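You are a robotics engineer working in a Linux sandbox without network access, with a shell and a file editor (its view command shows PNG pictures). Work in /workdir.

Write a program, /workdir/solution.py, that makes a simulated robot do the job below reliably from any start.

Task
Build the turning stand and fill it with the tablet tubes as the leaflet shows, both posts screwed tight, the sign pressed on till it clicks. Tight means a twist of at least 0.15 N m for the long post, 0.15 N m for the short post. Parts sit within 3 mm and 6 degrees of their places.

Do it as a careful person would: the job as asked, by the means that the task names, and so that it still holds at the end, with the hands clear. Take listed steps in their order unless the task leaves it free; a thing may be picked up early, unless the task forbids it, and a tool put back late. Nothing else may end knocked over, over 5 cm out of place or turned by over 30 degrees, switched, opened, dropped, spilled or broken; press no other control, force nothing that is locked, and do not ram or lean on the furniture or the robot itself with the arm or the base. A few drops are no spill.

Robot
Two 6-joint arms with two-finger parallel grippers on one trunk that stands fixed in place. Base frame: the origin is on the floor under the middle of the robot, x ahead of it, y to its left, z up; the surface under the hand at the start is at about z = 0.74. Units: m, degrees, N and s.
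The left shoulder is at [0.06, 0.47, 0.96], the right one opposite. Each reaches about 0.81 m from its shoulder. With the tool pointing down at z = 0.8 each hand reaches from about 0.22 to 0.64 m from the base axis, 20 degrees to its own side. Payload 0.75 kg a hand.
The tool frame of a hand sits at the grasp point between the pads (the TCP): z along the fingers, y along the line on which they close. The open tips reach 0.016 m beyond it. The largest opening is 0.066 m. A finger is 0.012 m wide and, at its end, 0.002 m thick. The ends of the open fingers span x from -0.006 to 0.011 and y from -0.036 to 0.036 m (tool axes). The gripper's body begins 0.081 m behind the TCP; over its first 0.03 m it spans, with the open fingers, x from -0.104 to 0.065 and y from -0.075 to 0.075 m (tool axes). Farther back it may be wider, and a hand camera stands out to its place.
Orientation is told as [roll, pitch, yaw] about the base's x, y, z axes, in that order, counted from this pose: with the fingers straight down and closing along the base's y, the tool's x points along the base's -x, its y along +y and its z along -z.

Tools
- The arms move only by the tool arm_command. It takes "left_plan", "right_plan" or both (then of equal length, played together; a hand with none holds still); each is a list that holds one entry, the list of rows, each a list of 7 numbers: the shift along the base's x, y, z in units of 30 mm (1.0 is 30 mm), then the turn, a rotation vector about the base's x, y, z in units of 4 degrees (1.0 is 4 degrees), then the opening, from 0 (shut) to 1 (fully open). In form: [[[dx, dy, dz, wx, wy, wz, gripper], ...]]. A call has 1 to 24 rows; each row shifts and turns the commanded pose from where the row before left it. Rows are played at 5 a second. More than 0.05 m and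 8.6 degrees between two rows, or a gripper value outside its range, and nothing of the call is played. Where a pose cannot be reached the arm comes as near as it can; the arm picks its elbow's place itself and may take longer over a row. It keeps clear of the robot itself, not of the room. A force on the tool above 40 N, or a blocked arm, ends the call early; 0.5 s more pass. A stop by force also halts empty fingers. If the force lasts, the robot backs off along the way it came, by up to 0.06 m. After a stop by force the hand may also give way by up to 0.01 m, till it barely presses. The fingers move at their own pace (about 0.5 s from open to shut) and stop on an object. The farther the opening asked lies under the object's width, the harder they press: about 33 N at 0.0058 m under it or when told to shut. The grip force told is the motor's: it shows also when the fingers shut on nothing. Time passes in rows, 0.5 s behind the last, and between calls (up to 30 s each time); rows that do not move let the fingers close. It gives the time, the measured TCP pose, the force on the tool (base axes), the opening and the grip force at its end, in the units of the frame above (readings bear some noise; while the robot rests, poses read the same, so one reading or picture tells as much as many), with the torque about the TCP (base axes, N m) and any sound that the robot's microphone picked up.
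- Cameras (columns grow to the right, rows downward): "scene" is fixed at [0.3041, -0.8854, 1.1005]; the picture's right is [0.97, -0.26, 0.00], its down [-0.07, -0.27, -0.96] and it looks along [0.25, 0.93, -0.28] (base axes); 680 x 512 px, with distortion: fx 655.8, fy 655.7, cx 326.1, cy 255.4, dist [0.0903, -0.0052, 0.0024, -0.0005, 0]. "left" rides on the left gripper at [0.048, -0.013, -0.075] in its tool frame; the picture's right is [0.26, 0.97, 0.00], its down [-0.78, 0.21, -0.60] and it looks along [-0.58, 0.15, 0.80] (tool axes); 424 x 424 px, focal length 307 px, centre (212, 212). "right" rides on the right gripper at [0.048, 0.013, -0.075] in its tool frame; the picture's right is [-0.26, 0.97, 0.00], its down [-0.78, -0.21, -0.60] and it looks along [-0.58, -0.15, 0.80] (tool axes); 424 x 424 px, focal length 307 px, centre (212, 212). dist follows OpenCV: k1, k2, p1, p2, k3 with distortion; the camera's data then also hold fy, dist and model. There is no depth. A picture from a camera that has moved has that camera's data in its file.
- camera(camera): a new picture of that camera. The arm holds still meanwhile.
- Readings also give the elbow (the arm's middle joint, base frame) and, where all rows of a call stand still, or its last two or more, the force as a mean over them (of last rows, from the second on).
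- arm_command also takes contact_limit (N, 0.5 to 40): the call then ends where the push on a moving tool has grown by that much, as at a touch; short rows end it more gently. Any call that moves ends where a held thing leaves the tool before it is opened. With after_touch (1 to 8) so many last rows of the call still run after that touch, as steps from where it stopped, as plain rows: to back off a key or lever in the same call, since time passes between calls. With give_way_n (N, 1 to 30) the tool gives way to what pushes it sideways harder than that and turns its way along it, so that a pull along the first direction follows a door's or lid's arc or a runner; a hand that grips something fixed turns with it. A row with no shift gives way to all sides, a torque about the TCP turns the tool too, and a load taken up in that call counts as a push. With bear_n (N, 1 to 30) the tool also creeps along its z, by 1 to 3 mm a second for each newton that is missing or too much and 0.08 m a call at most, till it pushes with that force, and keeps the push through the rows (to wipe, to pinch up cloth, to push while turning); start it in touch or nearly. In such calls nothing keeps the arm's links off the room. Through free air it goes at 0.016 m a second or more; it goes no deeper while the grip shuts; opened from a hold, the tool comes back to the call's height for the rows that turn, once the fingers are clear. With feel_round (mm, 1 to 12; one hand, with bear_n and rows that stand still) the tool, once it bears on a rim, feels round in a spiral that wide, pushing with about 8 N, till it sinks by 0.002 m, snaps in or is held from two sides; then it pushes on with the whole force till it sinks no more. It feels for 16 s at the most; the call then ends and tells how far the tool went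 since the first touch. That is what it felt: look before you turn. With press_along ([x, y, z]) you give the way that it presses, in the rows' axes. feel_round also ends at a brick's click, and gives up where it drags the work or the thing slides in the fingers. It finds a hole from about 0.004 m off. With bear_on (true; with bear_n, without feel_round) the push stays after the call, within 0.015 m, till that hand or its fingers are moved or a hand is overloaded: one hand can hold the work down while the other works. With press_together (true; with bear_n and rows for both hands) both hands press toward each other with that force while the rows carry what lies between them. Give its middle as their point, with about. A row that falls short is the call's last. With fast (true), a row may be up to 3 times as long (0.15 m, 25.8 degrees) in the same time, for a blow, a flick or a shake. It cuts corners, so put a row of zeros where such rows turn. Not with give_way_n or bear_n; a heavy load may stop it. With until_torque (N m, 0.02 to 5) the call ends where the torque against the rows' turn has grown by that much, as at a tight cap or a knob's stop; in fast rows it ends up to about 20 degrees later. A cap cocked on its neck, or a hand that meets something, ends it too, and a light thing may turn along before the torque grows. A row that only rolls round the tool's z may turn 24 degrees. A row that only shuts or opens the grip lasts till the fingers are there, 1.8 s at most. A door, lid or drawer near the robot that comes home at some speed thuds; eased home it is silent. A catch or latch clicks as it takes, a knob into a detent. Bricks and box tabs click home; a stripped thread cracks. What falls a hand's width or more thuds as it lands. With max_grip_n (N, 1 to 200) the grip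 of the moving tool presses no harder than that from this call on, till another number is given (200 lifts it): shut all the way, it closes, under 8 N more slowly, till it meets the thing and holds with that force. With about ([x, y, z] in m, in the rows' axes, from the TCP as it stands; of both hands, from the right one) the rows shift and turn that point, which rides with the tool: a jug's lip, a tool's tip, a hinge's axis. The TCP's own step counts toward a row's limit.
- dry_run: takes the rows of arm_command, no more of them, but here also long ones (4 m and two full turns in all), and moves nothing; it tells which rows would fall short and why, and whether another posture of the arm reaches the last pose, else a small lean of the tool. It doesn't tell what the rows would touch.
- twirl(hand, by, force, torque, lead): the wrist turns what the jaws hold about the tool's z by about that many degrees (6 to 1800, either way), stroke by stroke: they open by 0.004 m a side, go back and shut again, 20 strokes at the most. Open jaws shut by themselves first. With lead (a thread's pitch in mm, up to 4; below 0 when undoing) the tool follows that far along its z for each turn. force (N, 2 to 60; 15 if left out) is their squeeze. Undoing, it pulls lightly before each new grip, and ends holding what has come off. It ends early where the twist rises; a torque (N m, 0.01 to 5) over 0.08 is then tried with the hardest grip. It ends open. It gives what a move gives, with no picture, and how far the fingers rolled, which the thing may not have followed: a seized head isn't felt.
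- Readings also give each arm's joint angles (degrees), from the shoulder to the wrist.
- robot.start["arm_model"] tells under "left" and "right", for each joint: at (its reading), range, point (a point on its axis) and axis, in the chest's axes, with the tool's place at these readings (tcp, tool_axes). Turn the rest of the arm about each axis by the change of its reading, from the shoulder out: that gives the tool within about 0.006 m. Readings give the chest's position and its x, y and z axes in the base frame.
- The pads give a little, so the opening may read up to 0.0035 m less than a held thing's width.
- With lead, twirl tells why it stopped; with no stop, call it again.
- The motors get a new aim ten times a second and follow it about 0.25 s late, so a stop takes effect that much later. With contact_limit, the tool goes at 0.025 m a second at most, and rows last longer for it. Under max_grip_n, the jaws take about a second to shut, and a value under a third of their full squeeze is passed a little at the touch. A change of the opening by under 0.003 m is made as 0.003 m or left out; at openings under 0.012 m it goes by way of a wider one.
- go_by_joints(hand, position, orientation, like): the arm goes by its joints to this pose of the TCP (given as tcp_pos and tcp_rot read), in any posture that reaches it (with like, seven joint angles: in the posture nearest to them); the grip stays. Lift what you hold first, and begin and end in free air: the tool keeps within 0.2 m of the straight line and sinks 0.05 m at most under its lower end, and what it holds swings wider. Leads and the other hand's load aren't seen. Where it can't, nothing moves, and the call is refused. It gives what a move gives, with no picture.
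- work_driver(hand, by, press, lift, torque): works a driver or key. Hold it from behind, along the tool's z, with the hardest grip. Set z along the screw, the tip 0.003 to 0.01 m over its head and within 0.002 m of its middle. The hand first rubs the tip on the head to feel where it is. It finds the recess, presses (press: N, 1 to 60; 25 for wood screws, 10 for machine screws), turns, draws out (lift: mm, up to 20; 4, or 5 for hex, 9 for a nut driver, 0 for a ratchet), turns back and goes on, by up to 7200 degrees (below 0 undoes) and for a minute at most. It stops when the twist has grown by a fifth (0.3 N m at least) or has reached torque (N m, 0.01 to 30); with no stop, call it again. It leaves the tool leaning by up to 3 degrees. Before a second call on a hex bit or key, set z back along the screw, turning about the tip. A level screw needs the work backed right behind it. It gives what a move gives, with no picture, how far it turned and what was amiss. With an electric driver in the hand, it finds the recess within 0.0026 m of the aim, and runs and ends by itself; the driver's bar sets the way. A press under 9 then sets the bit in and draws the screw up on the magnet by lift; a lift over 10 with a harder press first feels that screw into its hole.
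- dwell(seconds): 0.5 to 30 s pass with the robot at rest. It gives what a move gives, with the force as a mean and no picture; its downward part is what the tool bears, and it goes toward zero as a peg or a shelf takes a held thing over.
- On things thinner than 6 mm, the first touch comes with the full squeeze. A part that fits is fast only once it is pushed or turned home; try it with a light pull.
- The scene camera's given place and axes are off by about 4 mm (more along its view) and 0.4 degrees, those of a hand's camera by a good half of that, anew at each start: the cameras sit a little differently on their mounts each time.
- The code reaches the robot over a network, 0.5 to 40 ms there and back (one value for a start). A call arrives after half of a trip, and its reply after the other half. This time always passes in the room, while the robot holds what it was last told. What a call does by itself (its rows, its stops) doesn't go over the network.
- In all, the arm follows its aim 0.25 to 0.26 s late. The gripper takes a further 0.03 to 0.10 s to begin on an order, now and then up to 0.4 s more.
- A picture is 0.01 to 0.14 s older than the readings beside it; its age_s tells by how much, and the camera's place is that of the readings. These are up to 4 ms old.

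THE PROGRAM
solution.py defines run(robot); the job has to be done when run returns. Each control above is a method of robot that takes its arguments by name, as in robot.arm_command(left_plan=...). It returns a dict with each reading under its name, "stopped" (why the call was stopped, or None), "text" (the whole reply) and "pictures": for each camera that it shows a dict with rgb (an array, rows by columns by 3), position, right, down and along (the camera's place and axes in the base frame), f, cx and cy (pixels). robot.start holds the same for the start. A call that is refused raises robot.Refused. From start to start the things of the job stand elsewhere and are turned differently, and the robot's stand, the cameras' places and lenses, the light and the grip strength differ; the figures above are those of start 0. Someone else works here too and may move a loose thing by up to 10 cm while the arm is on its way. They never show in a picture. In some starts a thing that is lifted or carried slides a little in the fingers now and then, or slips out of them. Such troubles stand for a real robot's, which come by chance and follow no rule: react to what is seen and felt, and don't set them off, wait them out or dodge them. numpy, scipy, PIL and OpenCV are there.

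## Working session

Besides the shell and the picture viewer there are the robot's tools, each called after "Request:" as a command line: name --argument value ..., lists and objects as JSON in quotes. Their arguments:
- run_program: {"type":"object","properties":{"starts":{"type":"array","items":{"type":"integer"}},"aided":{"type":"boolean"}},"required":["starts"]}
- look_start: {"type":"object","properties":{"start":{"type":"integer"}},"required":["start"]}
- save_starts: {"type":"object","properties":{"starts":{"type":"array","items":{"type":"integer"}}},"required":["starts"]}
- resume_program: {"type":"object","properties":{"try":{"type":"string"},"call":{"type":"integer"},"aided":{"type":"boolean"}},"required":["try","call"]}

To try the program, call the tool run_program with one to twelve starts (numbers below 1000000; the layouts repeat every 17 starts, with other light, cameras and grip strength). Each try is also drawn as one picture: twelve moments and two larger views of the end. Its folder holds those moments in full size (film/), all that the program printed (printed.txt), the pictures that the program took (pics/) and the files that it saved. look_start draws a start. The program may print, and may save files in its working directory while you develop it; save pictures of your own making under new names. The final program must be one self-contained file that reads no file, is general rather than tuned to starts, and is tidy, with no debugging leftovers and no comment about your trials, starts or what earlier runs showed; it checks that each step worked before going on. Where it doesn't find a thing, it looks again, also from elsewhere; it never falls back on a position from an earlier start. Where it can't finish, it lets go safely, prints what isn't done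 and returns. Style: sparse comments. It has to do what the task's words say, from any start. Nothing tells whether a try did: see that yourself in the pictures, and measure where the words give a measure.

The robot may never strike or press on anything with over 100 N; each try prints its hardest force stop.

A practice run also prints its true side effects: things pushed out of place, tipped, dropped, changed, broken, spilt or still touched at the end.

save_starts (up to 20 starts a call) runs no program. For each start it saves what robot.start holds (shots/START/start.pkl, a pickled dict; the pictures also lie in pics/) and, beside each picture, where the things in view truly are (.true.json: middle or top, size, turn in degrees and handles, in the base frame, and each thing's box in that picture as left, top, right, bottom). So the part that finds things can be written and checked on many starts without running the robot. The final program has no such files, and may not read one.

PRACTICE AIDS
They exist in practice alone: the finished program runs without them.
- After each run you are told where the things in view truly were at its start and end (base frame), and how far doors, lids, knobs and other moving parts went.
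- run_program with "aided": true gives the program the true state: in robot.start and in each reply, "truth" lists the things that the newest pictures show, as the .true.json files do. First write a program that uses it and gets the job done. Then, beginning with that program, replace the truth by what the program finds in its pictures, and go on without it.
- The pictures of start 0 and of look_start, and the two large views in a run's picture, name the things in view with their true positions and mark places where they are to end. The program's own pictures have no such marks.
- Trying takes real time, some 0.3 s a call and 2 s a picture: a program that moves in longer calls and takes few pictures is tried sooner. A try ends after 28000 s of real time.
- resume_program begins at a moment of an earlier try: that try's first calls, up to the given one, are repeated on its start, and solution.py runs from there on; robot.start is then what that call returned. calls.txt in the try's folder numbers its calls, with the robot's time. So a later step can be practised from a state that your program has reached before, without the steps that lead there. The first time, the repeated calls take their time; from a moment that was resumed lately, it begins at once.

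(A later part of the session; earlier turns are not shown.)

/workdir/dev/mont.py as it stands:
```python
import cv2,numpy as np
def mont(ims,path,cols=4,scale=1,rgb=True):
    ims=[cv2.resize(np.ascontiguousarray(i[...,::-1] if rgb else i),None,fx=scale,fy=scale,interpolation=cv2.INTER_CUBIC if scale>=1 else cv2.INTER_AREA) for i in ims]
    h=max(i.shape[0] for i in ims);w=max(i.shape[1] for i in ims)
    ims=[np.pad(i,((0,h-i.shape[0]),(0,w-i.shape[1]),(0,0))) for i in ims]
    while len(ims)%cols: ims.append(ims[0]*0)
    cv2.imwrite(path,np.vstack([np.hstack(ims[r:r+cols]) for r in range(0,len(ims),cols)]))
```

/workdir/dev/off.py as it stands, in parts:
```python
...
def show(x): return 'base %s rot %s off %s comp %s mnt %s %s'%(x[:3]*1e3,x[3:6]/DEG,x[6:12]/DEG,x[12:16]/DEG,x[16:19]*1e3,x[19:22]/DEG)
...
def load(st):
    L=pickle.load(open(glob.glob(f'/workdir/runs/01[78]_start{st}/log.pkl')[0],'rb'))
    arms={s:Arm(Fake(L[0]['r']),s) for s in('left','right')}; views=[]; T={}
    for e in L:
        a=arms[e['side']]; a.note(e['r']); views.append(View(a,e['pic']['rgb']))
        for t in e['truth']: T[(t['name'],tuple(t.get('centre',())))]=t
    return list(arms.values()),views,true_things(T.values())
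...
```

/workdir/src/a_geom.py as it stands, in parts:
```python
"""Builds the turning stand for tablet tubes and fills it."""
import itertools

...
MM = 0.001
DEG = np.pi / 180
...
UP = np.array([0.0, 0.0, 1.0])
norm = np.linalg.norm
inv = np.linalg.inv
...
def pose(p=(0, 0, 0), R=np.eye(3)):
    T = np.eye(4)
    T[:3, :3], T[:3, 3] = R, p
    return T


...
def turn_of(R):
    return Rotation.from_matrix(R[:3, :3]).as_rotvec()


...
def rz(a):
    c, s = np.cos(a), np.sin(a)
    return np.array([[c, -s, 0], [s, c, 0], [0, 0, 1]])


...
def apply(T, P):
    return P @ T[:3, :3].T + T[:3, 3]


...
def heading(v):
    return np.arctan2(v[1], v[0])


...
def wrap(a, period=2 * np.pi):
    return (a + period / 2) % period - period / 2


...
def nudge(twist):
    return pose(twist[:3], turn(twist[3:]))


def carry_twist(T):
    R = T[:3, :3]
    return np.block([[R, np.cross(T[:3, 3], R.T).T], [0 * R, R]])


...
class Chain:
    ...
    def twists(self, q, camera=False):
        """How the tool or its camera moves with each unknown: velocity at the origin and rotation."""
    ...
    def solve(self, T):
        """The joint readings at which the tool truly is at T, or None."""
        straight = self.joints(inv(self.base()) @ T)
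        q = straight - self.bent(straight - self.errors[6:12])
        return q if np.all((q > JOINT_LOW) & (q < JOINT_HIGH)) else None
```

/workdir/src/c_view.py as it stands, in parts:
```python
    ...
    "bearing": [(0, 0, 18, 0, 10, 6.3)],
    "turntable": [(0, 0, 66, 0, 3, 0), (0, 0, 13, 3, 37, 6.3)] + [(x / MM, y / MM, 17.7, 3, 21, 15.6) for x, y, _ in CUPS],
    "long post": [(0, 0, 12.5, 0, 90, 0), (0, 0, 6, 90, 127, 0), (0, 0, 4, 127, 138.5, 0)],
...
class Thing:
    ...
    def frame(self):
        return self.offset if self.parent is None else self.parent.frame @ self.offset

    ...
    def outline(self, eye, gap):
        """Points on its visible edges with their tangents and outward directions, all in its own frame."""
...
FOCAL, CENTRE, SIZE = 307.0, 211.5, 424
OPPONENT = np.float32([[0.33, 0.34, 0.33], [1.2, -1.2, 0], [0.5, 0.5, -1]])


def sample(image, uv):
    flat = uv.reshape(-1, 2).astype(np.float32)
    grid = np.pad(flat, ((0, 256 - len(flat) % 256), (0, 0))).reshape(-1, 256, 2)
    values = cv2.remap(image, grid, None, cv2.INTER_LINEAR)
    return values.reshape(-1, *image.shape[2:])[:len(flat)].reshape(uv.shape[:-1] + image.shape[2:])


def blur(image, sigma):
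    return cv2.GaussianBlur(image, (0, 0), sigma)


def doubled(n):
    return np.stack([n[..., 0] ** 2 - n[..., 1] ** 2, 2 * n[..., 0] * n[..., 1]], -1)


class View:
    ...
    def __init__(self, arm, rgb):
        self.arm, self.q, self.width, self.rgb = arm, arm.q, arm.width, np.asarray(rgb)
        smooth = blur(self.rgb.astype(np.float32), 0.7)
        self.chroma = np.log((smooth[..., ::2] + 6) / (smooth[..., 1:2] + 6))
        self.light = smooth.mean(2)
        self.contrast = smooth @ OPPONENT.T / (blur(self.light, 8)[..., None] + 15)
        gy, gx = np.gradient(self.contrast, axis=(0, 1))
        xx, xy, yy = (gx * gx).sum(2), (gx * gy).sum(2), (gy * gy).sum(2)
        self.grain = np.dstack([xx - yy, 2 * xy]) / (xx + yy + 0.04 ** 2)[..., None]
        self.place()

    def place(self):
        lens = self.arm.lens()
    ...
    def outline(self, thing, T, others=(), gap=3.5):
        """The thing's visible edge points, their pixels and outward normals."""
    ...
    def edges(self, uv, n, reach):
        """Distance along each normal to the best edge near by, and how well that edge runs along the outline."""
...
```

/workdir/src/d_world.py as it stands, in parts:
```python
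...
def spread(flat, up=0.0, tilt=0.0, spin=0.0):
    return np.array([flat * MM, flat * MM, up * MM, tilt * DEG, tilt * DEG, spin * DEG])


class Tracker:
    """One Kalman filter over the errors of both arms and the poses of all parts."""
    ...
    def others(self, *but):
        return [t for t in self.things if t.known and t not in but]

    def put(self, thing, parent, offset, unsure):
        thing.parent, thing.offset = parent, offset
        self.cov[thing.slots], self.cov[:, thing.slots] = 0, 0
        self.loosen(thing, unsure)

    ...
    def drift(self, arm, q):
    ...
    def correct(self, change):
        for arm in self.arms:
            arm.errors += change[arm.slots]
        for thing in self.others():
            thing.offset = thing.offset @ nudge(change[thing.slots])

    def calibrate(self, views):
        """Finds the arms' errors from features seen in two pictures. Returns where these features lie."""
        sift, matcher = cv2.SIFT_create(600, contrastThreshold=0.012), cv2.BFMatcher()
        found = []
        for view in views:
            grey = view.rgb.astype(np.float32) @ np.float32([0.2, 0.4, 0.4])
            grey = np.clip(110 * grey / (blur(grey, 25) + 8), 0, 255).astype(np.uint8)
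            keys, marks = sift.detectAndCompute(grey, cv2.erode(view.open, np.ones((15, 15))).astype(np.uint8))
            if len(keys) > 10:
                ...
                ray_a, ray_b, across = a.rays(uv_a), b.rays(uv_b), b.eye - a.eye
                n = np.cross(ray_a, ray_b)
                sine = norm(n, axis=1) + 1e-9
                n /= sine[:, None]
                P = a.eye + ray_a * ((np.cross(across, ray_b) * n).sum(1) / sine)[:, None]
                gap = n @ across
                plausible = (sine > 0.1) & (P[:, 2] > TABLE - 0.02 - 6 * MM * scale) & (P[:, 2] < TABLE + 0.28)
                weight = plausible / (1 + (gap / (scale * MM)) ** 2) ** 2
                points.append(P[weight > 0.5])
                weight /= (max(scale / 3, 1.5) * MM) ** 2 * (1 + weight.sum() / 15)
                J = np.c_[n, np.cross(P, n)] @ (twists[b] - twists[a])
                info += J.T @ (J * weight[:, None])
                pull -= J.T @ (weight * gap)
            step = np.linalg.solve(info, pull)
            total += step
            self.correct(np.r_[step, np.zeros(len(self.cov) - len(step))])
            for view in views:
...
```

View /workdir/v/a.png

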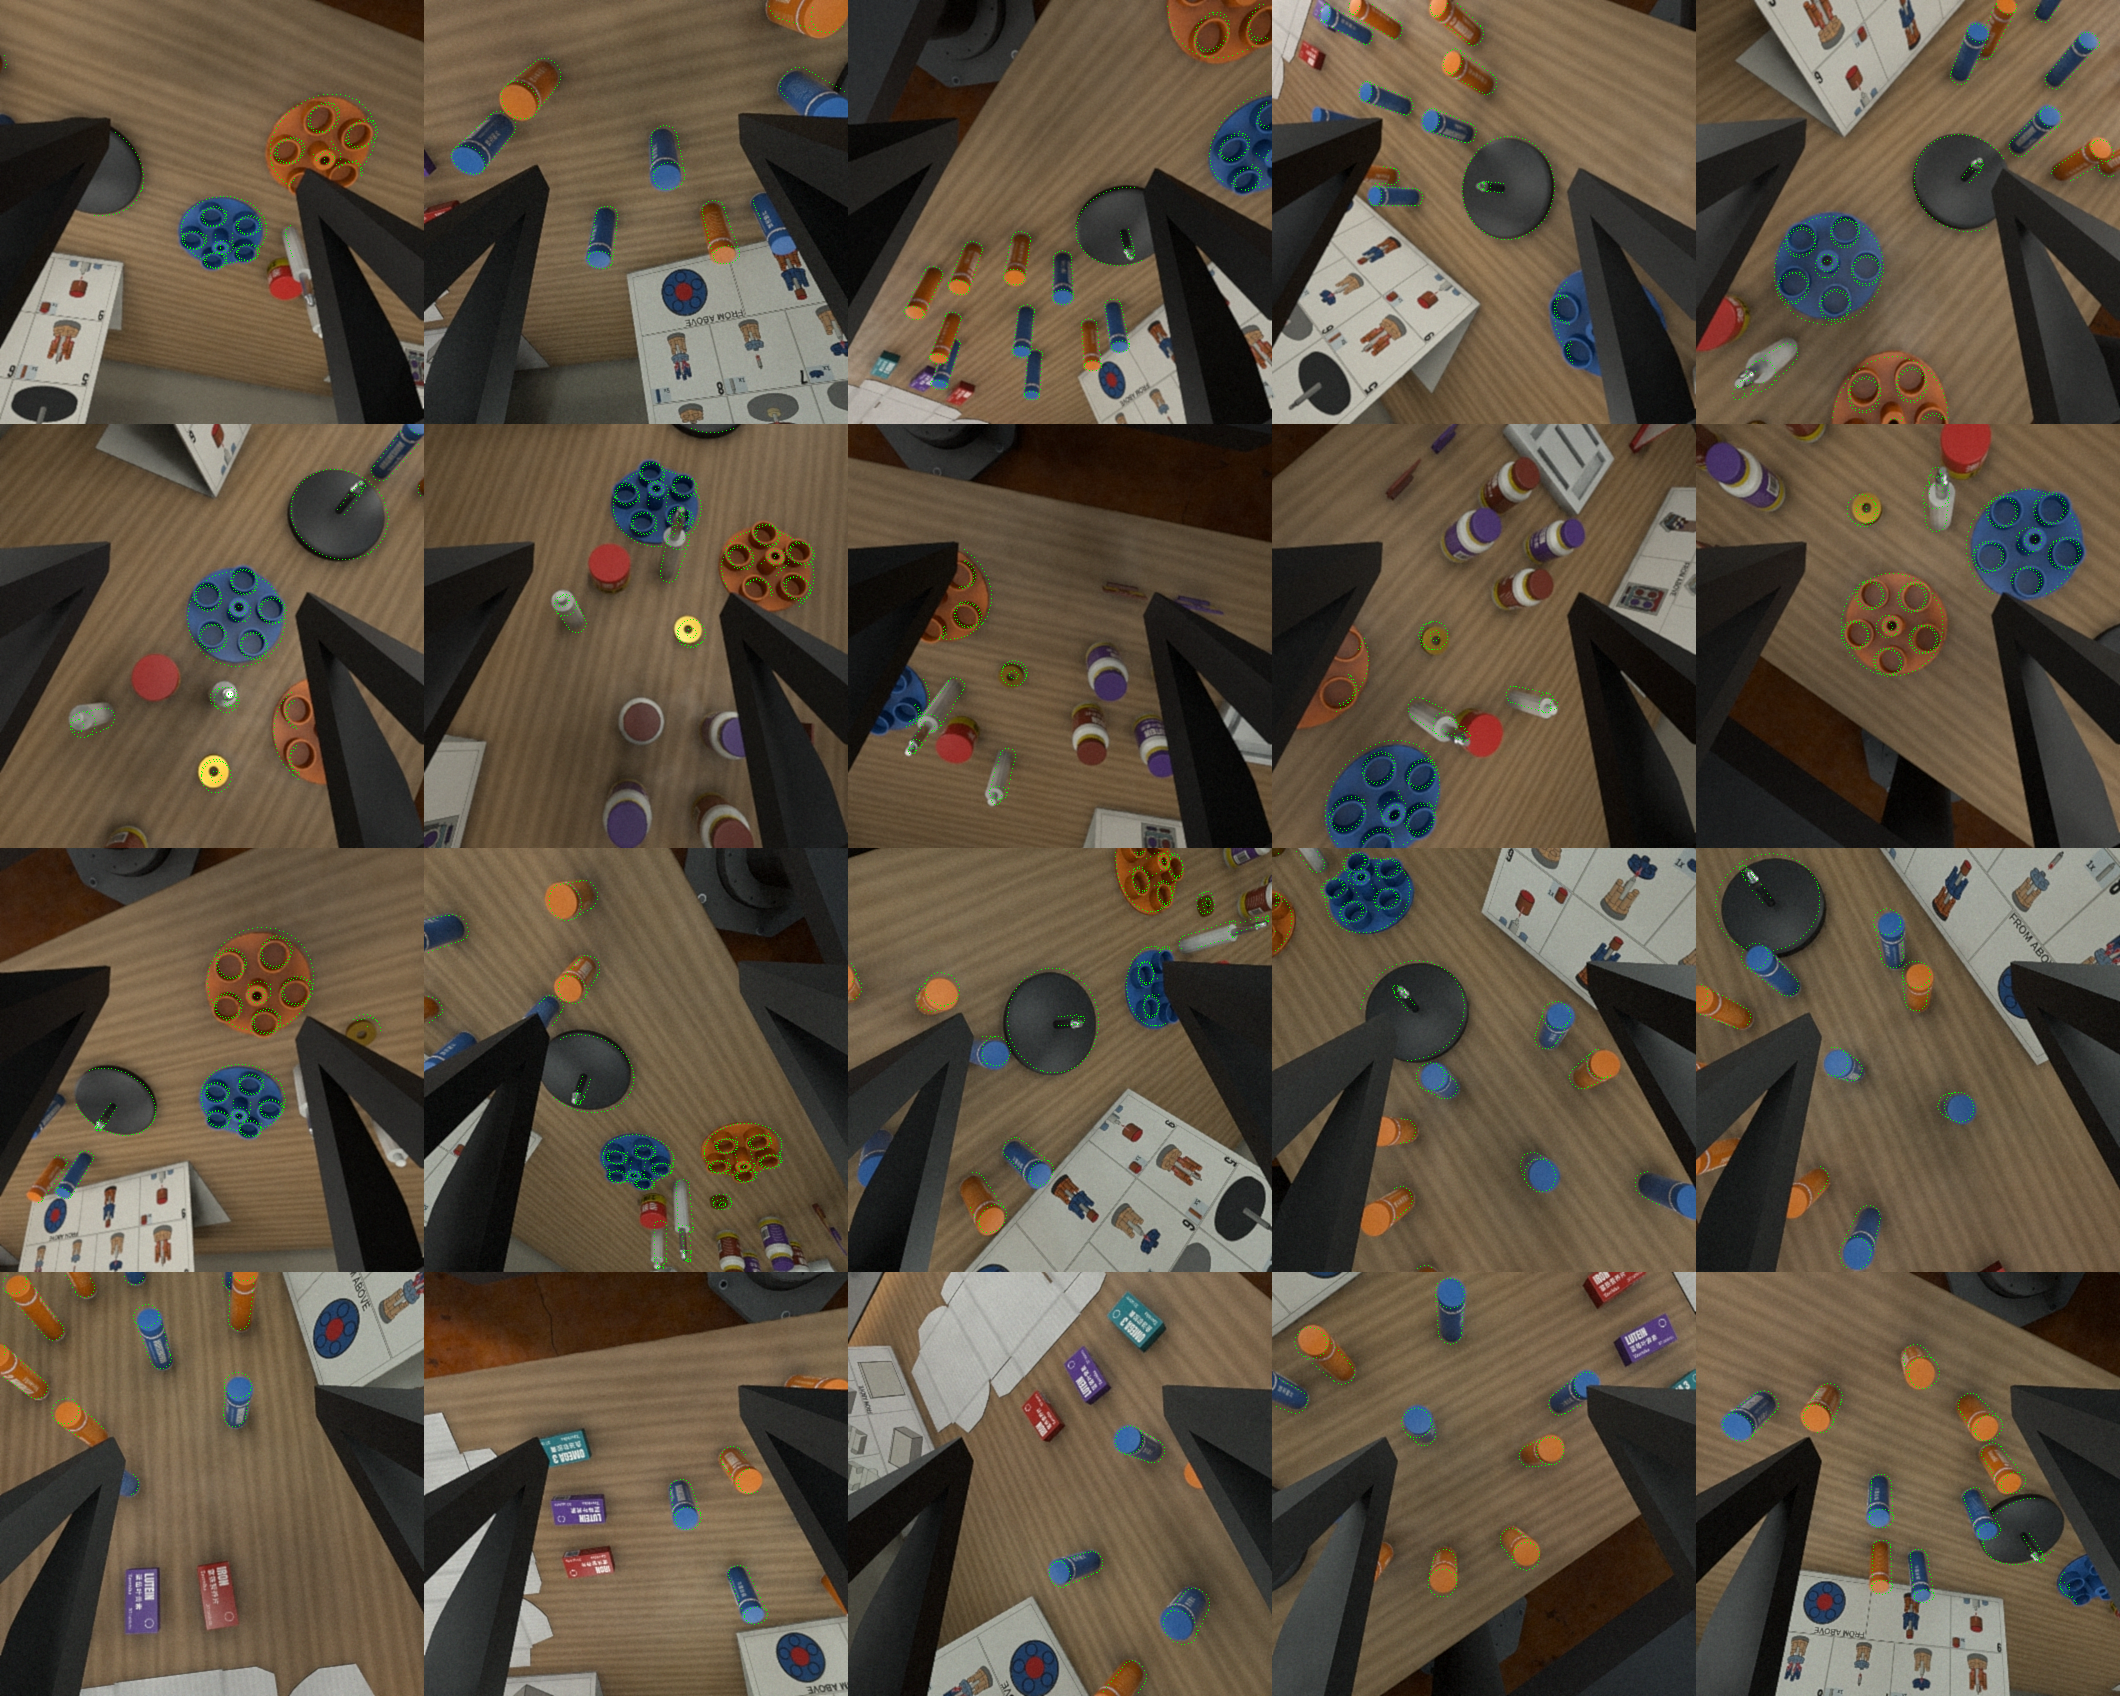

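```bash
cd /workdir && python3 - <<'E'
s=open('src/c_view.py').read()
s+='''
    def fit(self, thing, T, cov, others):
        """Fits the outline of a thing believed at T. Returns a Fit, or None where too little of it shows."""
        P, uv, n = self.outline(thing, T, others)
        if len(P) < 12:
            return None
        values, vectors = np.linalg.eigh(cov)
        root = vectors * np.sqrt(np.maximum(values, 0))
        flow = self.flow(T, P) @ root
        pixels = np.sqrt((np.einsum("ki,kij->kj", n, flow) ** 2).sum(1).mean())
        x, scale, few = np.zeros(6), 1.3, slice(None, None, 1 + len(P) // 100)
        while scale * pixels > 1:
            width = min(WIDTHS, key=lambda w: abs(w - scale * pixels / 4))
            if width not in self.blurred:
                self.blurred[width] = blur(self.grain, width) * np.hypot(1, width / 1.5)
            trials = x + scale * TRIALS
            moved = uv[few] + np.tensordot(trials, flow[few], (1, 2))
            score = (sample(self.blurred[width], moved) * doubled(n[few])).sum(2).mean(1)
            x, scale = trials[np.argmax(score - 0.008 * (trials ** 2).sum(1))], scale / 2
        for reach in (2.5, 1.5):
            moved = T @ nudge(root @ x)
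            P, uv, n = self.outline(thing, moved, others)
            if len(P) < 12:
                return None
            offset, sure = self.edges(uv, n, reach)
            slope = np.einsum("ki,kij->kj", n, self.flow(moved, P))
            offset = offset + slope @ root @ x
            # The picture as a whole may be shifted, and its edges may look a little swollen.
            flaws = np.c_[0.3 * n, 0.3 + 0.15 * MM * FOCAL / norm(apply(moved, P) - self.eye, axis=1)]
            A, y = np.c_[slope @ root, flaws], np.r_[x, 0, 0, 0]
            for tolerance in (reach, 1.2, 1.0, 1.0):
                close = sure / (1 + ((offset - A @ y) / tolerance) ** 4)
                weight = close / (0.5 + close.sum() / 60)
                y = np.linalg.solve(A.T * weight @ A + np.eye(9), A.T * weight @ offset)
            x = y[:6]
        A = np.c_[slope, offset]
        mixed = A.T * weight @ flaws
        sums = A.T * weight @ A - mixed @ np.linalg.solve(flaws.T * weight @ flaws + np.eye(3), mixed.T)
        return Fit(T @ nudge(root @ x), close.mean(), len(P), sums[:6, :6], sums[:6, 6])
'''
s=s.replace('''OPPONENT = np.float32([[0.33, 0.34, 0.33], [1.2, -1.2, 0], [0.5, 0.5, -1]])
''','''OPPONENT = np.float32([[0.33, 0.34, 0.33], [1.2, -1.2, 0], [0.5, 0.5, -1]])
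WIDTHS = (0.7, 1.5, 3, 6)
TRIALS = np.r_[np.zeros((1, 6)), np.random.default_rng(0).normal(size=(300, 6))]
Fit = collections.namedtuple("Fit", "frame match count info pull")
''').replace('''        self.place()

    def place''','''        self.blurred = {}
        self.place()

    def place''')
open('src/c_view.py','w').write(s)
s=open('src/a_geom.py').read()
s=s.replace('import itertools','import collections\nimport itertools')
open('src/a_geom.py','w').write(s)
s=open('src/d_world.py').read()
s=s.replace('''    def calibrate(self''','''    def observe(self, view, thing, slack=spread(1.0)):
        """Corrects everything by where the thing shows in the picture. Returns the fit, or None where it is out of sight."""
        H = carry_twist(inv(thing.frame)) @ (self.twists(thing) - self.twists(view))
        expected = H @ self.cov @ H.T
        fit = view.fit(thing, thing.frame, expected + np.diag(slack ** 2), self.others(thing))
        if fit and fit.match > 0.4:
            gain = self.cov @ H.T @ inv(np.eye(6) + fit.info @ expected)
            self.surprise = fit.pull @ np.linalg.solve(fit.info + fit.info @ expected @ fit.info + np.eye(6), fit.pull)
            self.correct(gain @ fit.pull)
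            self.cov -= gain @ fit.info @ H @ self.cov
            self.cov = (self.cov + self.cov.T) / 2
            view.place()
        return fit

    def calibrate(self''')
open('src/d_world.py','w').write(s)
E
cd dev; cat > u3.py <<'E'
from off import *
import collections
stats=collections.defaultdict(list)
rng=np.random.default_rng(1)
for st in map(int,sys.argv[1:]):
    arms,views,T=load(st); th=[Thing(k,c) for k,c,p,y in T]; w=Tracker(arms,th); P=w.calibrate(views)
    for t,(k,c,p,yaw) in zip(th,T): w.put(t,None,pose(p+np.r_[rng.normal(size=2)*.002,0],rz((yaw+54)*DEG)),spread(5,0,0,4))
    t0=time.time()
    for v in views:
        w.drift(v.arm,v.q); v.place()
        for t in sorted(th,key=lambda t:-t.radius):
            w.surprise=np.nan
            f=w.observe(v,t)
            if f: stats[t.name].append((f.match,f.count,w.surprise))
    E=np.array([t.at-p for t,(k,c,p,y) in zip(th,T)])[:,:2]/MM
    Q=np.array([p[:2] for k,c,p,y in T]); Q=Q-Q.mean(0); R=np.c_[-Q[:,1],Q[:,0]]; m=E.mean(0); E=E-m; r=(E*R).sum()/(R*R).sum(); sc=(E*Q).sum()/(Q*Q).sum(); E=E-r*R
    print(st,'%.1fs'%(time.time()-t0),m,'rot %.2f scale %.2f'%(r*1e-3/DEG,sc/10),'rms',E.std(0),'max',abs(E).max(),[round(wrap(heading(t.frame[:3,0])-(y+54)*DEG,72*DEG)/DEG,1) for t,(k,c,p,y) in zip(th,T) if k=='turntable'])
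    for a in arms: print('  ',show(a.errors))
print(show(np.sqrt(np.diag(w.cov))))
for k,s in stats.items():
    s=np.array(s); print(k,len(s),np.percentile(s[:,0],[1,5,25,50,75]),np.nanpercentile(s[:,2],[50,90,99]))
E
python3 u3.py 17 18 19 20 21 22
```

```text
17 1.7s [ 0.47 -0.50] rot -0.14 scale 0.52 rms [ 0.69  1.41] max 2.3560712842125455 [np.float64(-0.1), np.float64(-0.1)]
   base [-0.38  4.34  3.83] rot [-0.18  0.27  0.20] off [ 0.32 -0.38  0.28 -2.09 -1.18 -1.41] comp [ 0.00  0.03  0.31  0.31] mnt [ 0.58  0.59 -1.82] [ 0.06  0.15 -0.02]
   base [-6.85  0.70  5.38] rot [-0.12  0.14  0.12] off [ 0.18  0.31 -0.47 -1.65 -1.13  1.03] comp [-0.00  0.02  0.24  0.23] mnt [-0.94 -1.11 -0.23] [ 0.05  0.18  0.01]
18 1.5s [ 0.11 -0.23] rot 0.11 scale -0.13 rms [ 0.34  0.71] max 1.5171937790343335 [np.float64(0.5), np.float64(0.7)]
   base [ 4.06 -3.03  2.47] rot [ 0.16  0.09  0.15] off [ 0.24 -0.25  0.32 -0.34  0.95  0.01] comp [ 0.00  0.03  0.18  0.31] mnt [-2.68  1.30  0.16] [-0.05 -0.04 -0.00]
   base [-4.61  0.31  3.78] rot [-0.03  0.27  0.02] off [ 0.03 -0.10 -0.25 -0.21 -1.43 -1.60] comp [ 0.02  0.02  0.27  0.17] mnt [-4.78 -1.09  2.92] [ 0.25  0.26 -0.01]
19 1.5s [-0.10 -0.28] rot -0.01 scale 0.02 rms [ 0.37  0.30] max 0.7839469103910741 [np.float64(0.2), np.float64(-0.0)]
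   base [ 0.06 -0.01  3.66] rot [-0.00  0.05 -0.06] off [-0.10  0.03  0.02  0.50 -0.25  0.92] comp [-0.00  0.02  0.32  0.35] mnt [ 3.54  1.05 -2.21] [-0.03  0.35 -0.01]
   base [ 2.75 -0.11  2.86] rot [ 0.16 -0.41 -0.37] off [-0.58  0.28 -0.10  2.27  0.90 -1.47] comp [ 0.02  0.02  0.38  0.37] mnt [ 0.81 -0.30 -2.03] [-0.18  0.34 -0.01]
20 2.1s [-0.27  0.35] rot 0.11 scale 0.42 rms [ 0.41  1.24] max 2.194004190100629 [np.float64(-0.1), np.float64(-0.2)]
   base [-3.49  0.13  0.15] rot [ 0.07 -0.02 -0.15] off [-0.23 -0.06 -0.32  1.38 -0.21  0.52] comp [ 0.02  0.01  0.14  0.15] mnt [-4.70 -0.19  5.04] [ 0.10  0.08  0.02]
   base [ 2.28 -2.40  4.70] rot [-0.08 -0.05 -0.24] off [-0.37  0.24 -0.70  1.71  1.52 -1.70] comp [ 0.02  0.01  0.18  0.25] mnt [-0.27 -0.02 -0.26] [ 0.04  0.21 -0.01]
21 2.7s [-0.78 -0.34] rot 0.03 scale 0.62 rms [ 0.83  1.48] max 2.906746767907199 [np.float64(0.2), np.float64(-0.2)]
   base [-2.82  1.30  3.45] rot [ 0.11  0.13 -0.07] off [-0.11  0.10 -0.40  0.49 -0.05  4.58] comp [ 0.01  0.01  0.12  0.14] mnt [-1.68  1.50  4.02] [ 0.25 -0.01  0.02]
   base [ 1.76  0.34  6.12] rot [-0.05 -0.21  0.03] off [ 0.05  0.39 -0.07 -1.14  0.93  6.72] comp [ 0.01  0.02  0.11  0.34] mnt [ 2.65 -0.79 -0.79] [-0.08  0.12  0.06]
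22 1.8s [-0.15  0.26] rot -0.02 scale 0.46 rms [ 0.73  1.17] max 2.169071738230184 [np.float64(-0.3), np.float64(-0.4)]
   base [-3.01  1.10  1.31] rot [-0.10 -0.05 -0.03] off [-0.04  0.12  0.05  0.46 -1.21  1.50] comp [ 0.00  0.02  0.05  0.11] mnt [-1.66  0.21  0.86] [ 0.27  0.12  0.01]
   base [ 2.73  5.17  8.31] rot [-0.48  0.36  0.53] off [ 0.83  0.08  0.04 -5.36  0.55 -0.93] comp [-0.00  0.03  0.16  0.31] mnt [-0.36 -3.01  2.62] [-0.26  0.09  0.02]
base [ 2.30  1.85  1.46] rot [ 0.13  0.15  0.32] off [ 0.34  0.30  0.22  0.10  0.12  0.27] comp [ 0.02  0.03  0.18  0.22] mnt [ 0.62  0.46  0.94] [ 0.08  0.07  0.25]
black foot 73 [ 0.66  0.69  0.73  0.78  0.87] [  2.11   5.53  11.56]
orange turntable 66 [ 0.61  0.62  0.68  0.73  0.76] [  3.22   9.37  15.86]
blue turntable 80 [ 0.59  0.61  0.65  0.69  0.74] [  3.11   5.08  10.39]
white long post 47 [ 0.50  0.56  0.61  0.66  0.72] [ 1.10  3.12  4.19]
orange tube 211 [ 0.57  0.64  0.74  0.80  0.85] [  3.94   9.85  18.78]
blue tube 251 [ 0.71  0.76  0.81  0.84  0.88] [  3.63   8.31  13.34]
brass bearing 36 [ 0.68  0.73  0.79  0.83  0.88] [ 3.02  4.88  8.34]
white short post 35 [ 0.46  0.56  0.67  0.70  0.73] [ 0.98  2.34  3.38]
```

```bash
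cd /workdir/dev; cat > u4.py <<'E'
from off import *
import collections
names={}
def col(n): return names.setdefault(n,len(names))
NN=120
Hs=np.zeros((NN,NN)); gs=np.zeros(NN)
def label(t,P):
    # returns list of (name, dP)
    best=None
    for i,(x,y,r,z0,z1,b) in enumerate(t.shape):
        d=P[:2]-[x,y]; rr=norm(d); out=np.r_[d/rr,0]; j=min(i,2)
        for nm,rad in(('r',r),('bore',b)):
            if abs(rr-rad)<1e-6 and z0-1e-6<=P[2]<=z1+1e-6:
                e='top' if abs(P[2]-z1)<1e-6 else 'bot' if abs(P[2]-z0)<1e-6 else 'side'
                L=[(f'{t.kind}{j} {e} {nm}',out)]
                if e!='side': L.append((f'{t.kind}{j} {e} z',UP))
                if x or y: L.append(('ring',np.array([x,y,0])/np.hypot(x,y)))
                return L
    return []
def acc(v,th):
    global Hs,gs
    rows=[];W=[];Y=[]
    for ti,t in enumerate(th):
        O=[o for o in th if o is not t]
        f=v.fit(t,t.frame,np.diag(spread(1,1,.5,1)**2),O)
        if not f or f.match<.5: continue
        P,uv,n=v.outline(t,f.frame,O); off,sure=v.edges(uv,n,2); F=np.einsum('ki,kij->kj',n,v.flow(f.frame,P))
        d=inv(t.frame)@f.frame; tw=np.r_[d[:3,3],turn_of(d)]
        w=sure/(1+(off/1.5)**4); y=off+F@tw
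        A=np.zeros((len(P),NN+6+3*len(th))); A[:,NN:NN+6]=F@carry_twist(inv(t.frame)@v.frame)*np.r_[[3e-3]*3,[.01]*3]
        A[:,NN+6+3*ti:NN+9+3*ti]=F[:,[0,1,5]]*[3e-4,3e-4,.01]
        A[:,col('px '+t.colour)]=1
        for k in range(len(P)):
            for nm,dP in label(t,P[k]): A[k,col(nm)]=F[k,:3]@dP*1e-3
        rows.append(A);W.append(w/(1+w.sum()/60));Y.append(y)
    if not rows: return
    A=np.vstack(rows);w=np.concatenate(W);y=np.concatenate(Y)
    M=A.T*w@A; g=A.T*w@y; D=inv(M[NN:,NN:]+np.eye(len(M)-NN))
    Hs+=M[:NN,:NN]-M[:NN,NN:]@D@M[NN:,:NN]; gs+=g[:NN]-M[:NN,NN:]@D@g[NN:]
for st in range(17,34):
    arms,views,T=load(st); th=[Thing(k,c) for k,c,p,y in T]; w=Tracker(arms,th); P=w.calibrate(views)
    for t,(k,c,p,yaw) in zip(th,T): w.put(t,None,pose(p,rz((yaw+54)*DEG)),spread(.4,0,0,1))
    for v in views:
        w.drift(v.arm,v.q); v.place()
        for t in sorted(th,key=lambda t:-t.radius): w.observe(v,t)
        acc(v,th)
    print(st,len(th))
    for a in arms: print('  ',show(a.errors))
C=inv(Hs+np.eye(NN)/4); x=C@gs
for n,i in sorted(names.items()): print(n,'%.2f +- %.2f'%(x[i],C[i,i]**.5*.5))
E
python3 u4.py
```

```text
17 16
   base [-2.18  1.66  2.85] rot [-0.21  0.11  0.27] off [ 0.42 -0.29  0.29 -2.08 -1.17 -1.37] comp [ 0.01  0.03  0.32  0.31] mnt [ 0.75  0.97 -1.74] [ 0.10  0.11 -0.02]
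   base [-4.86  1.64  2.76] rot [-0.11  0.14  0.18] off [ 0.28  0.06 -0.26 -1.65 -1.12  1.04] comp [ 0.00  0.02  0.22  0.22] mnt [-1.18 -1.33 -0.66] [ 0.03  0.18  0.02]
18 16
   base [ 4.63 -0.89  3.54] rot [ 0.13  0.11  0.09] off [ 0.14 -0.15  0.26 -0.31  0.88 -0.00] comp [-0.00  0.03  0.16  0.31] mnt [-2.94  1.15  0.49] [-0.06 -0.01 -0.00]
   base [-5.97  0.61  2.63] rot [ 0.04  0.15 -0.02] off [-0.02 -0.17 -0.20 -0.20 -1.51 -1.64] comp [ 0.03  0.02  0.24  0.18] mnt [-4.57 -1.31  2.71] [ 0.24  0.26 -0.01]
19 16
   base [-0.20  0.05  3.11] rot [-0.04 -0.00 -0.05] off [-0.08  0.01  0.04  0.49 -0.25  0.94] comp [-0.00  0.02  0.33  0.35] mnt [ 3.40  1.23 -2.26] [-0.01  0.37 -0.01]
   base [ 2.86  0.00  2.84] rot [ 0.18 -0.44 -0.36] off [-0.57  0.30 -0.08  2.26  0.89 -1.46] comp [ 0.02  0.02  0.40  0.38] mnt [ 0.67 -0.36 -1.78] [-0.19  0.33 -0.01]
20 16
   base [-2.22 -0.73 -0.04] rot [ 0.07 -0.08 -0.19] off [-0.29 -0.06 -0.27  1.38 -0.23  0.52] comp [ 0.02  0.02  0.18  0.16] mnt [-5.01 -0.02  5.33] [ 0.11  0.09  0.01]
   base [ 2.83 -0.64  2.16] rot [-0.09 -0.04 -0.28] off [-0.43 -0.05 -0.44  1.74  1.51 -1.68] comp [ 0.02  0.02  0.19  0.22] mnt [-0.49 -0.30 -0.72] [ 0.01  0.21 -0.01]
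21 16
   base [-0.90  0.09  1.71] rot [ 0.15  0.01 -0.08] off [-0.13  0.03 -0.29  0.45 -0.02  4.56] comp [ 0.01  0.01  0.15  0.13] mnt [-1.75  2.00  4.29] [ 0.30 -0.07  0.02]
   base [ 3.88  2.38  3.91] rot [-0.05 -0.25  0.06] off [ 0.09  0.15  0.20 -1.15  0.87  6.77] comp [ 0.01  0.02  0.16  0.31] mnt [ 2.06 -1.08 -0.72] [-0.13  0.13  0.06]
22 16
   base [-2.95 -0.51  0.42] rot [-0.02 -0.10 -0.03] off [-0.04  0.07  0.08  0.44 -1.20  1.51] comp [ 0.00  0.02  0.02  0.11] mnt [-1.75  0.40  1.04] [ 0.26  0.10  0.01]
   base [ 3.93  5.99  6.24] rot [-0.45  0.37  0.55] off [ 0.85 -0.19  0.28 -5.38  0.54 -0.93] comp [-0.00  0.03  0.20  0.33] mnt [-0.76 -3.31  2.60] [-0.29  0.10  0.02]
23 16
   base [-10.42   4.87   1.57] rot [-0.08  0.52  0.33] off [ 0.52 -0.59 -0.05 -3.80 -3.26 -1.13] comp [ 0.00  0.02  0.39  0.12] mnt [-2.65 -0.40  0.68] [ 0.01  0.08  0.00]
   base [-0.08  4.63  4.83] rot [-0.51  0.29  0.34] off [ 0.53 -0.20  0.16 -3.46 -0.46 -4.09] comp [ 0.00  0.02  0.20  0.20] mnt [ 1.37 -0.11 -1.22] [-0.18  0.06 -0.02]
24 16
   base [ 5.45 -0.78  3.76] rot [ 0.10  0.19 -0.10] off [-0.16 -0.01 -0.11  0.87  1.59  0.63] comp [ 0.00  0.02  0.30  0.30] mnt [-0.25  0.41 -2.27] [-0.11  0.02  0.00]
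   base [ 1.04  1.84  2.63] rot [-0.29 -0.23  0.32] off [ 0.51  0.05 -0.12 -2.67  0.40  0.35] comp [ 0.02  0.02  0.19  0.36] mnt [-1.05  0.64 -0.81] [ 0.19  0.10 -0.01]
25 16
   base [-4.39 -2.09  3.14] rot [ 0.19 -0.08 -0.18] off [-0.28  0.39 -0.58  1.72 -0.64  1.88] comp [ 0.01  0.01  0.19  0.26] mnt [ 2.35  1.93 -2.08] [ 0.08 -0.03 -0.01]
   base [ 5.30 -0.17  4.39] rot [-0.15 -0.12  0.01] off [ 0.01  0.16  0.14 -0.00  1.08 -1.48] comp [ 0.01  0.02  0.17  0.21] mnt [ 1.62  0.41 -0.52] [-0.15  0.37 -0.01]
26 16
   base [10.78 -4.42  3.41] rot [ 0.51  0.29 -0.44] off [-0.69 -0.31  0.09  4.02  2.83  3.62] comp [ 0.00  0.02  0.40  0.24] mnt [ 0.12  0.20  0.85] [-0.08 -0.22  0.02]
   base [ 7.45 -2.25  3.64] rot [ 0.03  0.12 -0.26] off [-0.41 -0.15  0.05  1.95  2.06  0.57] comp [ 0.01  0.02  0.12  0.30] mnt [ 0.97  0.09 -0.02] [ 0.27  0.15  0.01]
27 16
   base [-4.43 -2.50  3.17] rot [ 0.23  0.49 -0.42] off [-0.66 -0.33 -0.49  3.44 -0.79 -0.47] comp [ 0.02  0.01  0.39  0.20] mnt [-2.11  2.16  2.31] [ 0.07  0.11 -0.02]
   base [-0.61 -1.56  3.08] rot [-0.04  0.38 -0.35] off [-0.54 -0.30 -0.14  2.52 -0.19  0.40] comp [-0.00  0.02  0.28  0.27] mnt [ 0.37 -0.05 -1.15] [-0.20  0.15  0.00]
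28 16
   base [ 8.75 -3.29  5.56] rot [ 0.26  0.17 -0.19] off [-0.29  0.14 -0.15  2.05  2.48 -2.96] comp [ 0.01  0.02  0.40  0.25] mnt [ 1.79 -2.67 -0.94] [ 0.12  0.04 -0.00]
   base [ 5.14  1.38  6.16] rot [-0.42  0.81  0.12] off [ 0.19 -0.55 -0.05 -1.54  1.35 -1.44] comp [-0.00  0.02  0.26  0.42] mnt [-0.45  0.44  0.23] [-0.10  0.31 -0.01]
29 16
   base [ 1.18  2.78  2.10] rot [-0.22 -0.54  0.57] off [ 0.89  0.24  0.33 -4.38 -0.11  0.24] comp [ 0.01  0.03  0.13  0.18] mnt [-1.77  2.15  2.54] [ 0.04  0.05 -0.01]
   base [-1.42  1.35  3.59] rot [-0.15  0.15  0.06] off [ 0.10 -0.13 -0.26 -1.02  0.00 -3.13] comp [ 0.01  0.02  0.36  0.33] mnt [-0.96 -0.11  4.37] [ 0.19  0.18 -0.02]
30 16
   base [ 2.84 -1.76  2.43] rot [ 0.25  0.08 -0.25] off [-0.39 -0.01 -0.06  2.21  0.75  2.41] comp [-0.00  0.02  0.24  0.29] mnt [-1.03  2.33 -1.11] [-0.16 -0.07 -0.00]
   base [-0.59 -2.43  1.67] rot [ 0.11 -0.01 -0.39] off [-0.61 -0.05 -0.19  2.97 -0.04  1.69] comp [ 0.02  0.02  0.09  0.30] mnt [-2.29  0.34 -1.90] [ 0.08  0.20  0.00]
31 16
   base [ 3.12 -3.36  1.14] rot [ 0.18  0.37 -0.37] off [-0.58 -0.24 -0.37  3.31  1.20 -1.89] comp [ 0.01  0.02  0.23  0.32] mnt [-0.98 -3.19  2.09] [ 0.12  0.33  0.02]
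   base [-2.53  0.90  2.68] rot [-0.20  0.36  0.03] off [ 0.04 -0.16 -0.47 -0.51 -0.13  2.29] comp [ 0.01  0.02  0.20  0.42] mnt [ 3.38  1.27 -2.34] [-0.00  0.15  0.01]
32 16
   base [-6.27 -1.51  3.42] rot [ 0.13 -0.42 -0.25] off [-0.38  0.45  0.03  1.85 -2.20 -0.79] comp [ 0.02  0.02  0.33  0.13] mnt [ 0.79  1.35 -0.73] [ 0.07  0.08 -0.02]
   base [ 2.59  1.62  3.25] rot [-0.13 -0.07  0.08] off [ 0.13 -0.05  0.00 -1.04  0.63  2.35] comp [ 0.03  0.02  0.24  0.13] mnt [ 0.17 -3.02  1.00] [-0.01  0.05  0.04]
33 16
   base [-2.68 -0.15  1.53] rot [-0.00  0.07 -0.10] off [-0.16 -0.12 -0.20  0.78 -0.67 -2.27] comp [ 0.02  0.02  0.20  0.19] mnt [ 0.64  2.00 -1.91] [ 0.10 -0.01 -0.03]
   base [-2.82 -1.53  2.04] rot [ 0.13  0.21 -0.19] off [-0.30 -0.22 -0.36  1.77 -0.38 -2.84] comp [ 0.02  0.02  0.36  0.18] mnt [-1.34 -2.12 -0.58] [ 0.06  0.33 -0.01]
bearing0 bot r -0.27 +- 0.07
bearing0 bot z 0.73 +- 0.16
bearing0 side r 0.11 +- 0.09
bearing0 top bore -0.83 +- 0.07
bearing0 top r 0.26 +- 0.07
bearing0 top z 0.40 +- 0.11
foot0 side r 0.39 +- 0.08
foot0 top r 0.54 +- 0.05
foot0 top z -2.36 +- 0.09
foot1 side r 0.36 +- 0.05
foot1 top r 0.25 +- 0.06
foot1 top z -0.17 +- 0.13
foot2 side r 0.82 +- 0.08
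foot2 top r 0.31 +- 0.06
foot2 top z 0.32 +- 0.12
long post0 bot r -0.13 +- 0.06
long post0 bot z 0.34 +- 0.16
long post0 side r -0.02 +- 0.05
long post0 top r 0.23 +- 0.04
long post0 top z 0.75 +- 0.10
long post1 side r -0.18 +- 0.04
long post1 top r -0.08 +- 0.04
long post1 top z -0.02 +- 0.12
long post2 side r 0.13 +- 0.07
long post2 top r -0.56 +- 0.04
long post2 top z 0.36 +- 0.12
px black -0.60 +- 0.04
px blue -0.31 +- 0.01
px brass -0.20 +- 0.05
px orange -0.27 +- 0.01
px white -0.08 +- 0.03
ring 0.23 +- 0.01
short post0 bot r -0.03 +- 0.07
short post0 bot z 0.42 +- 0.17
short post0 side r -0.03 +- 0.05
short post0 top r 0.27 +- 0.04
short post0 top z 0.57 +- 0.11
short post1 side r 0.17 +- 0.09
short post1 top r 0.02 +- 0.05
short post1 top z 0.14 +- 0.11
tube0 bot r -0.12 +- 0.02
tube0 bot z 3.13 +- 0.10
tube0 side r -0.10 +- 0.02
tube0 top r 0.18 +- 0.01
tube0 top z 0.13 +- 0.08
turntable0 side r 0.14 +- 0.06
turntable0 top r 0.38 +- 0.02
turntable0 top z 0.84 +- 0.09
turntable1 side r -0.11 +- 0.04
turntable1 top bore -1.02 +- 0.03
turntable1 top r 0.01 +- 0.03
turntable1 top z 0.23 +- 0.09
turntable2 side r 0.44 +- 0.03
turntable2 top bore -0.11 +- 0.02
turntable2 top r 0.17 +- 0.02
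turntable2 top z -0.07 +- 0.09
```

```bash
cd /workdir/dev; cat > u5.py <<'E'
import off
from off import *
import json
print(open('/workdir/start0/pics/000_left.json').read()[:900])
src=open('/workdir/src/d_world.py').read().replace("points.append(P[weight > 0.5])","points.append(P[weight > 0.5]); self.sc=self.__dict__.get('sc',0)+(scale==1.5)*(plausible/(1+(gap/(.5*MM))**2)).sum()/3")
exec(src,off.__dict__)
for st in (17,19,20,21,22):
    out=[]
    for f in (301,304,307,310,313):
        off.FOCAL=f
        arms,views,T=load(st); w=off.Tracker(arms,[]); P=w.calibrate(views); out.append(w.sc)
    print(st,np.array(out))
E
python3 u5.py; python3 - <<'E'
import pickle,sys
sys.path.insert(0,'/workdir/dev')
from mont import mont
L=pickle.load(open('/workdir/runs/011_start9/log.pkl','rb'))
print([(i,e['side'][0],e['tag']) for i,e in enumerate(L)])
print({k:v for k,v in L[0]['pic'].items() if k!='rgb'})
mont([e['pic']['rgb'] for e in L[:20]],'/workdir/v/a.png',5)
E
```

```text
{"position": [0.236, 0.0498, 1.1298], "right": [-0.2525, 0.9674, 0.023], "down": [0.783, 0.1903, 0.5923], "along": [0.5686, 0.1675, -0.8054], "f": 307.0, "cx": 212.0, "cy": 212.0, "age_s": 0.018}
17 [ 341.20  365.23  373.09  380.21  369.46]
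19 [ 299.21  306.62  307.11  302.51  287.48]
20 [ 317.56  337.96  360.84  367.17  350.94]
21 [ 285.36  299.60  309.15  316.01  312.34]
22 [ 346.65  372.71  387.49  394.54  385.08]
[(0, 'l', 'free'), (1, 'l', 'free'), (2, 'l', 'free'), (3, 'l', 'held'), (4, 'l', 'over'), (5, 'l', 'free'), (6, 'l', 'free'), (7, 'l', 'free'), (8, 'l', 'free'), (9, 'l', 'held'), (10, 'l', 'over'), (11, 'l', 'free'), (12, 'l', 'free'), (13, 'l', 'free'), (14, 'l', 'free'), (15, 'l', 'held'), (16, 'l', 'over')]
{'position': array([0.3636, 0.4798, 1.0769]), 'right': array([-0.4244,  0.9019, -0.0808]), 'down': array([0.6844, 0.3778, 0.6236]), 'along': array([ 0.5929,  0.2093, -0.7775]), 'f': 307.0, 'cx': 212.0, 'cy': 212.0, 'age_s': 0.053}
```

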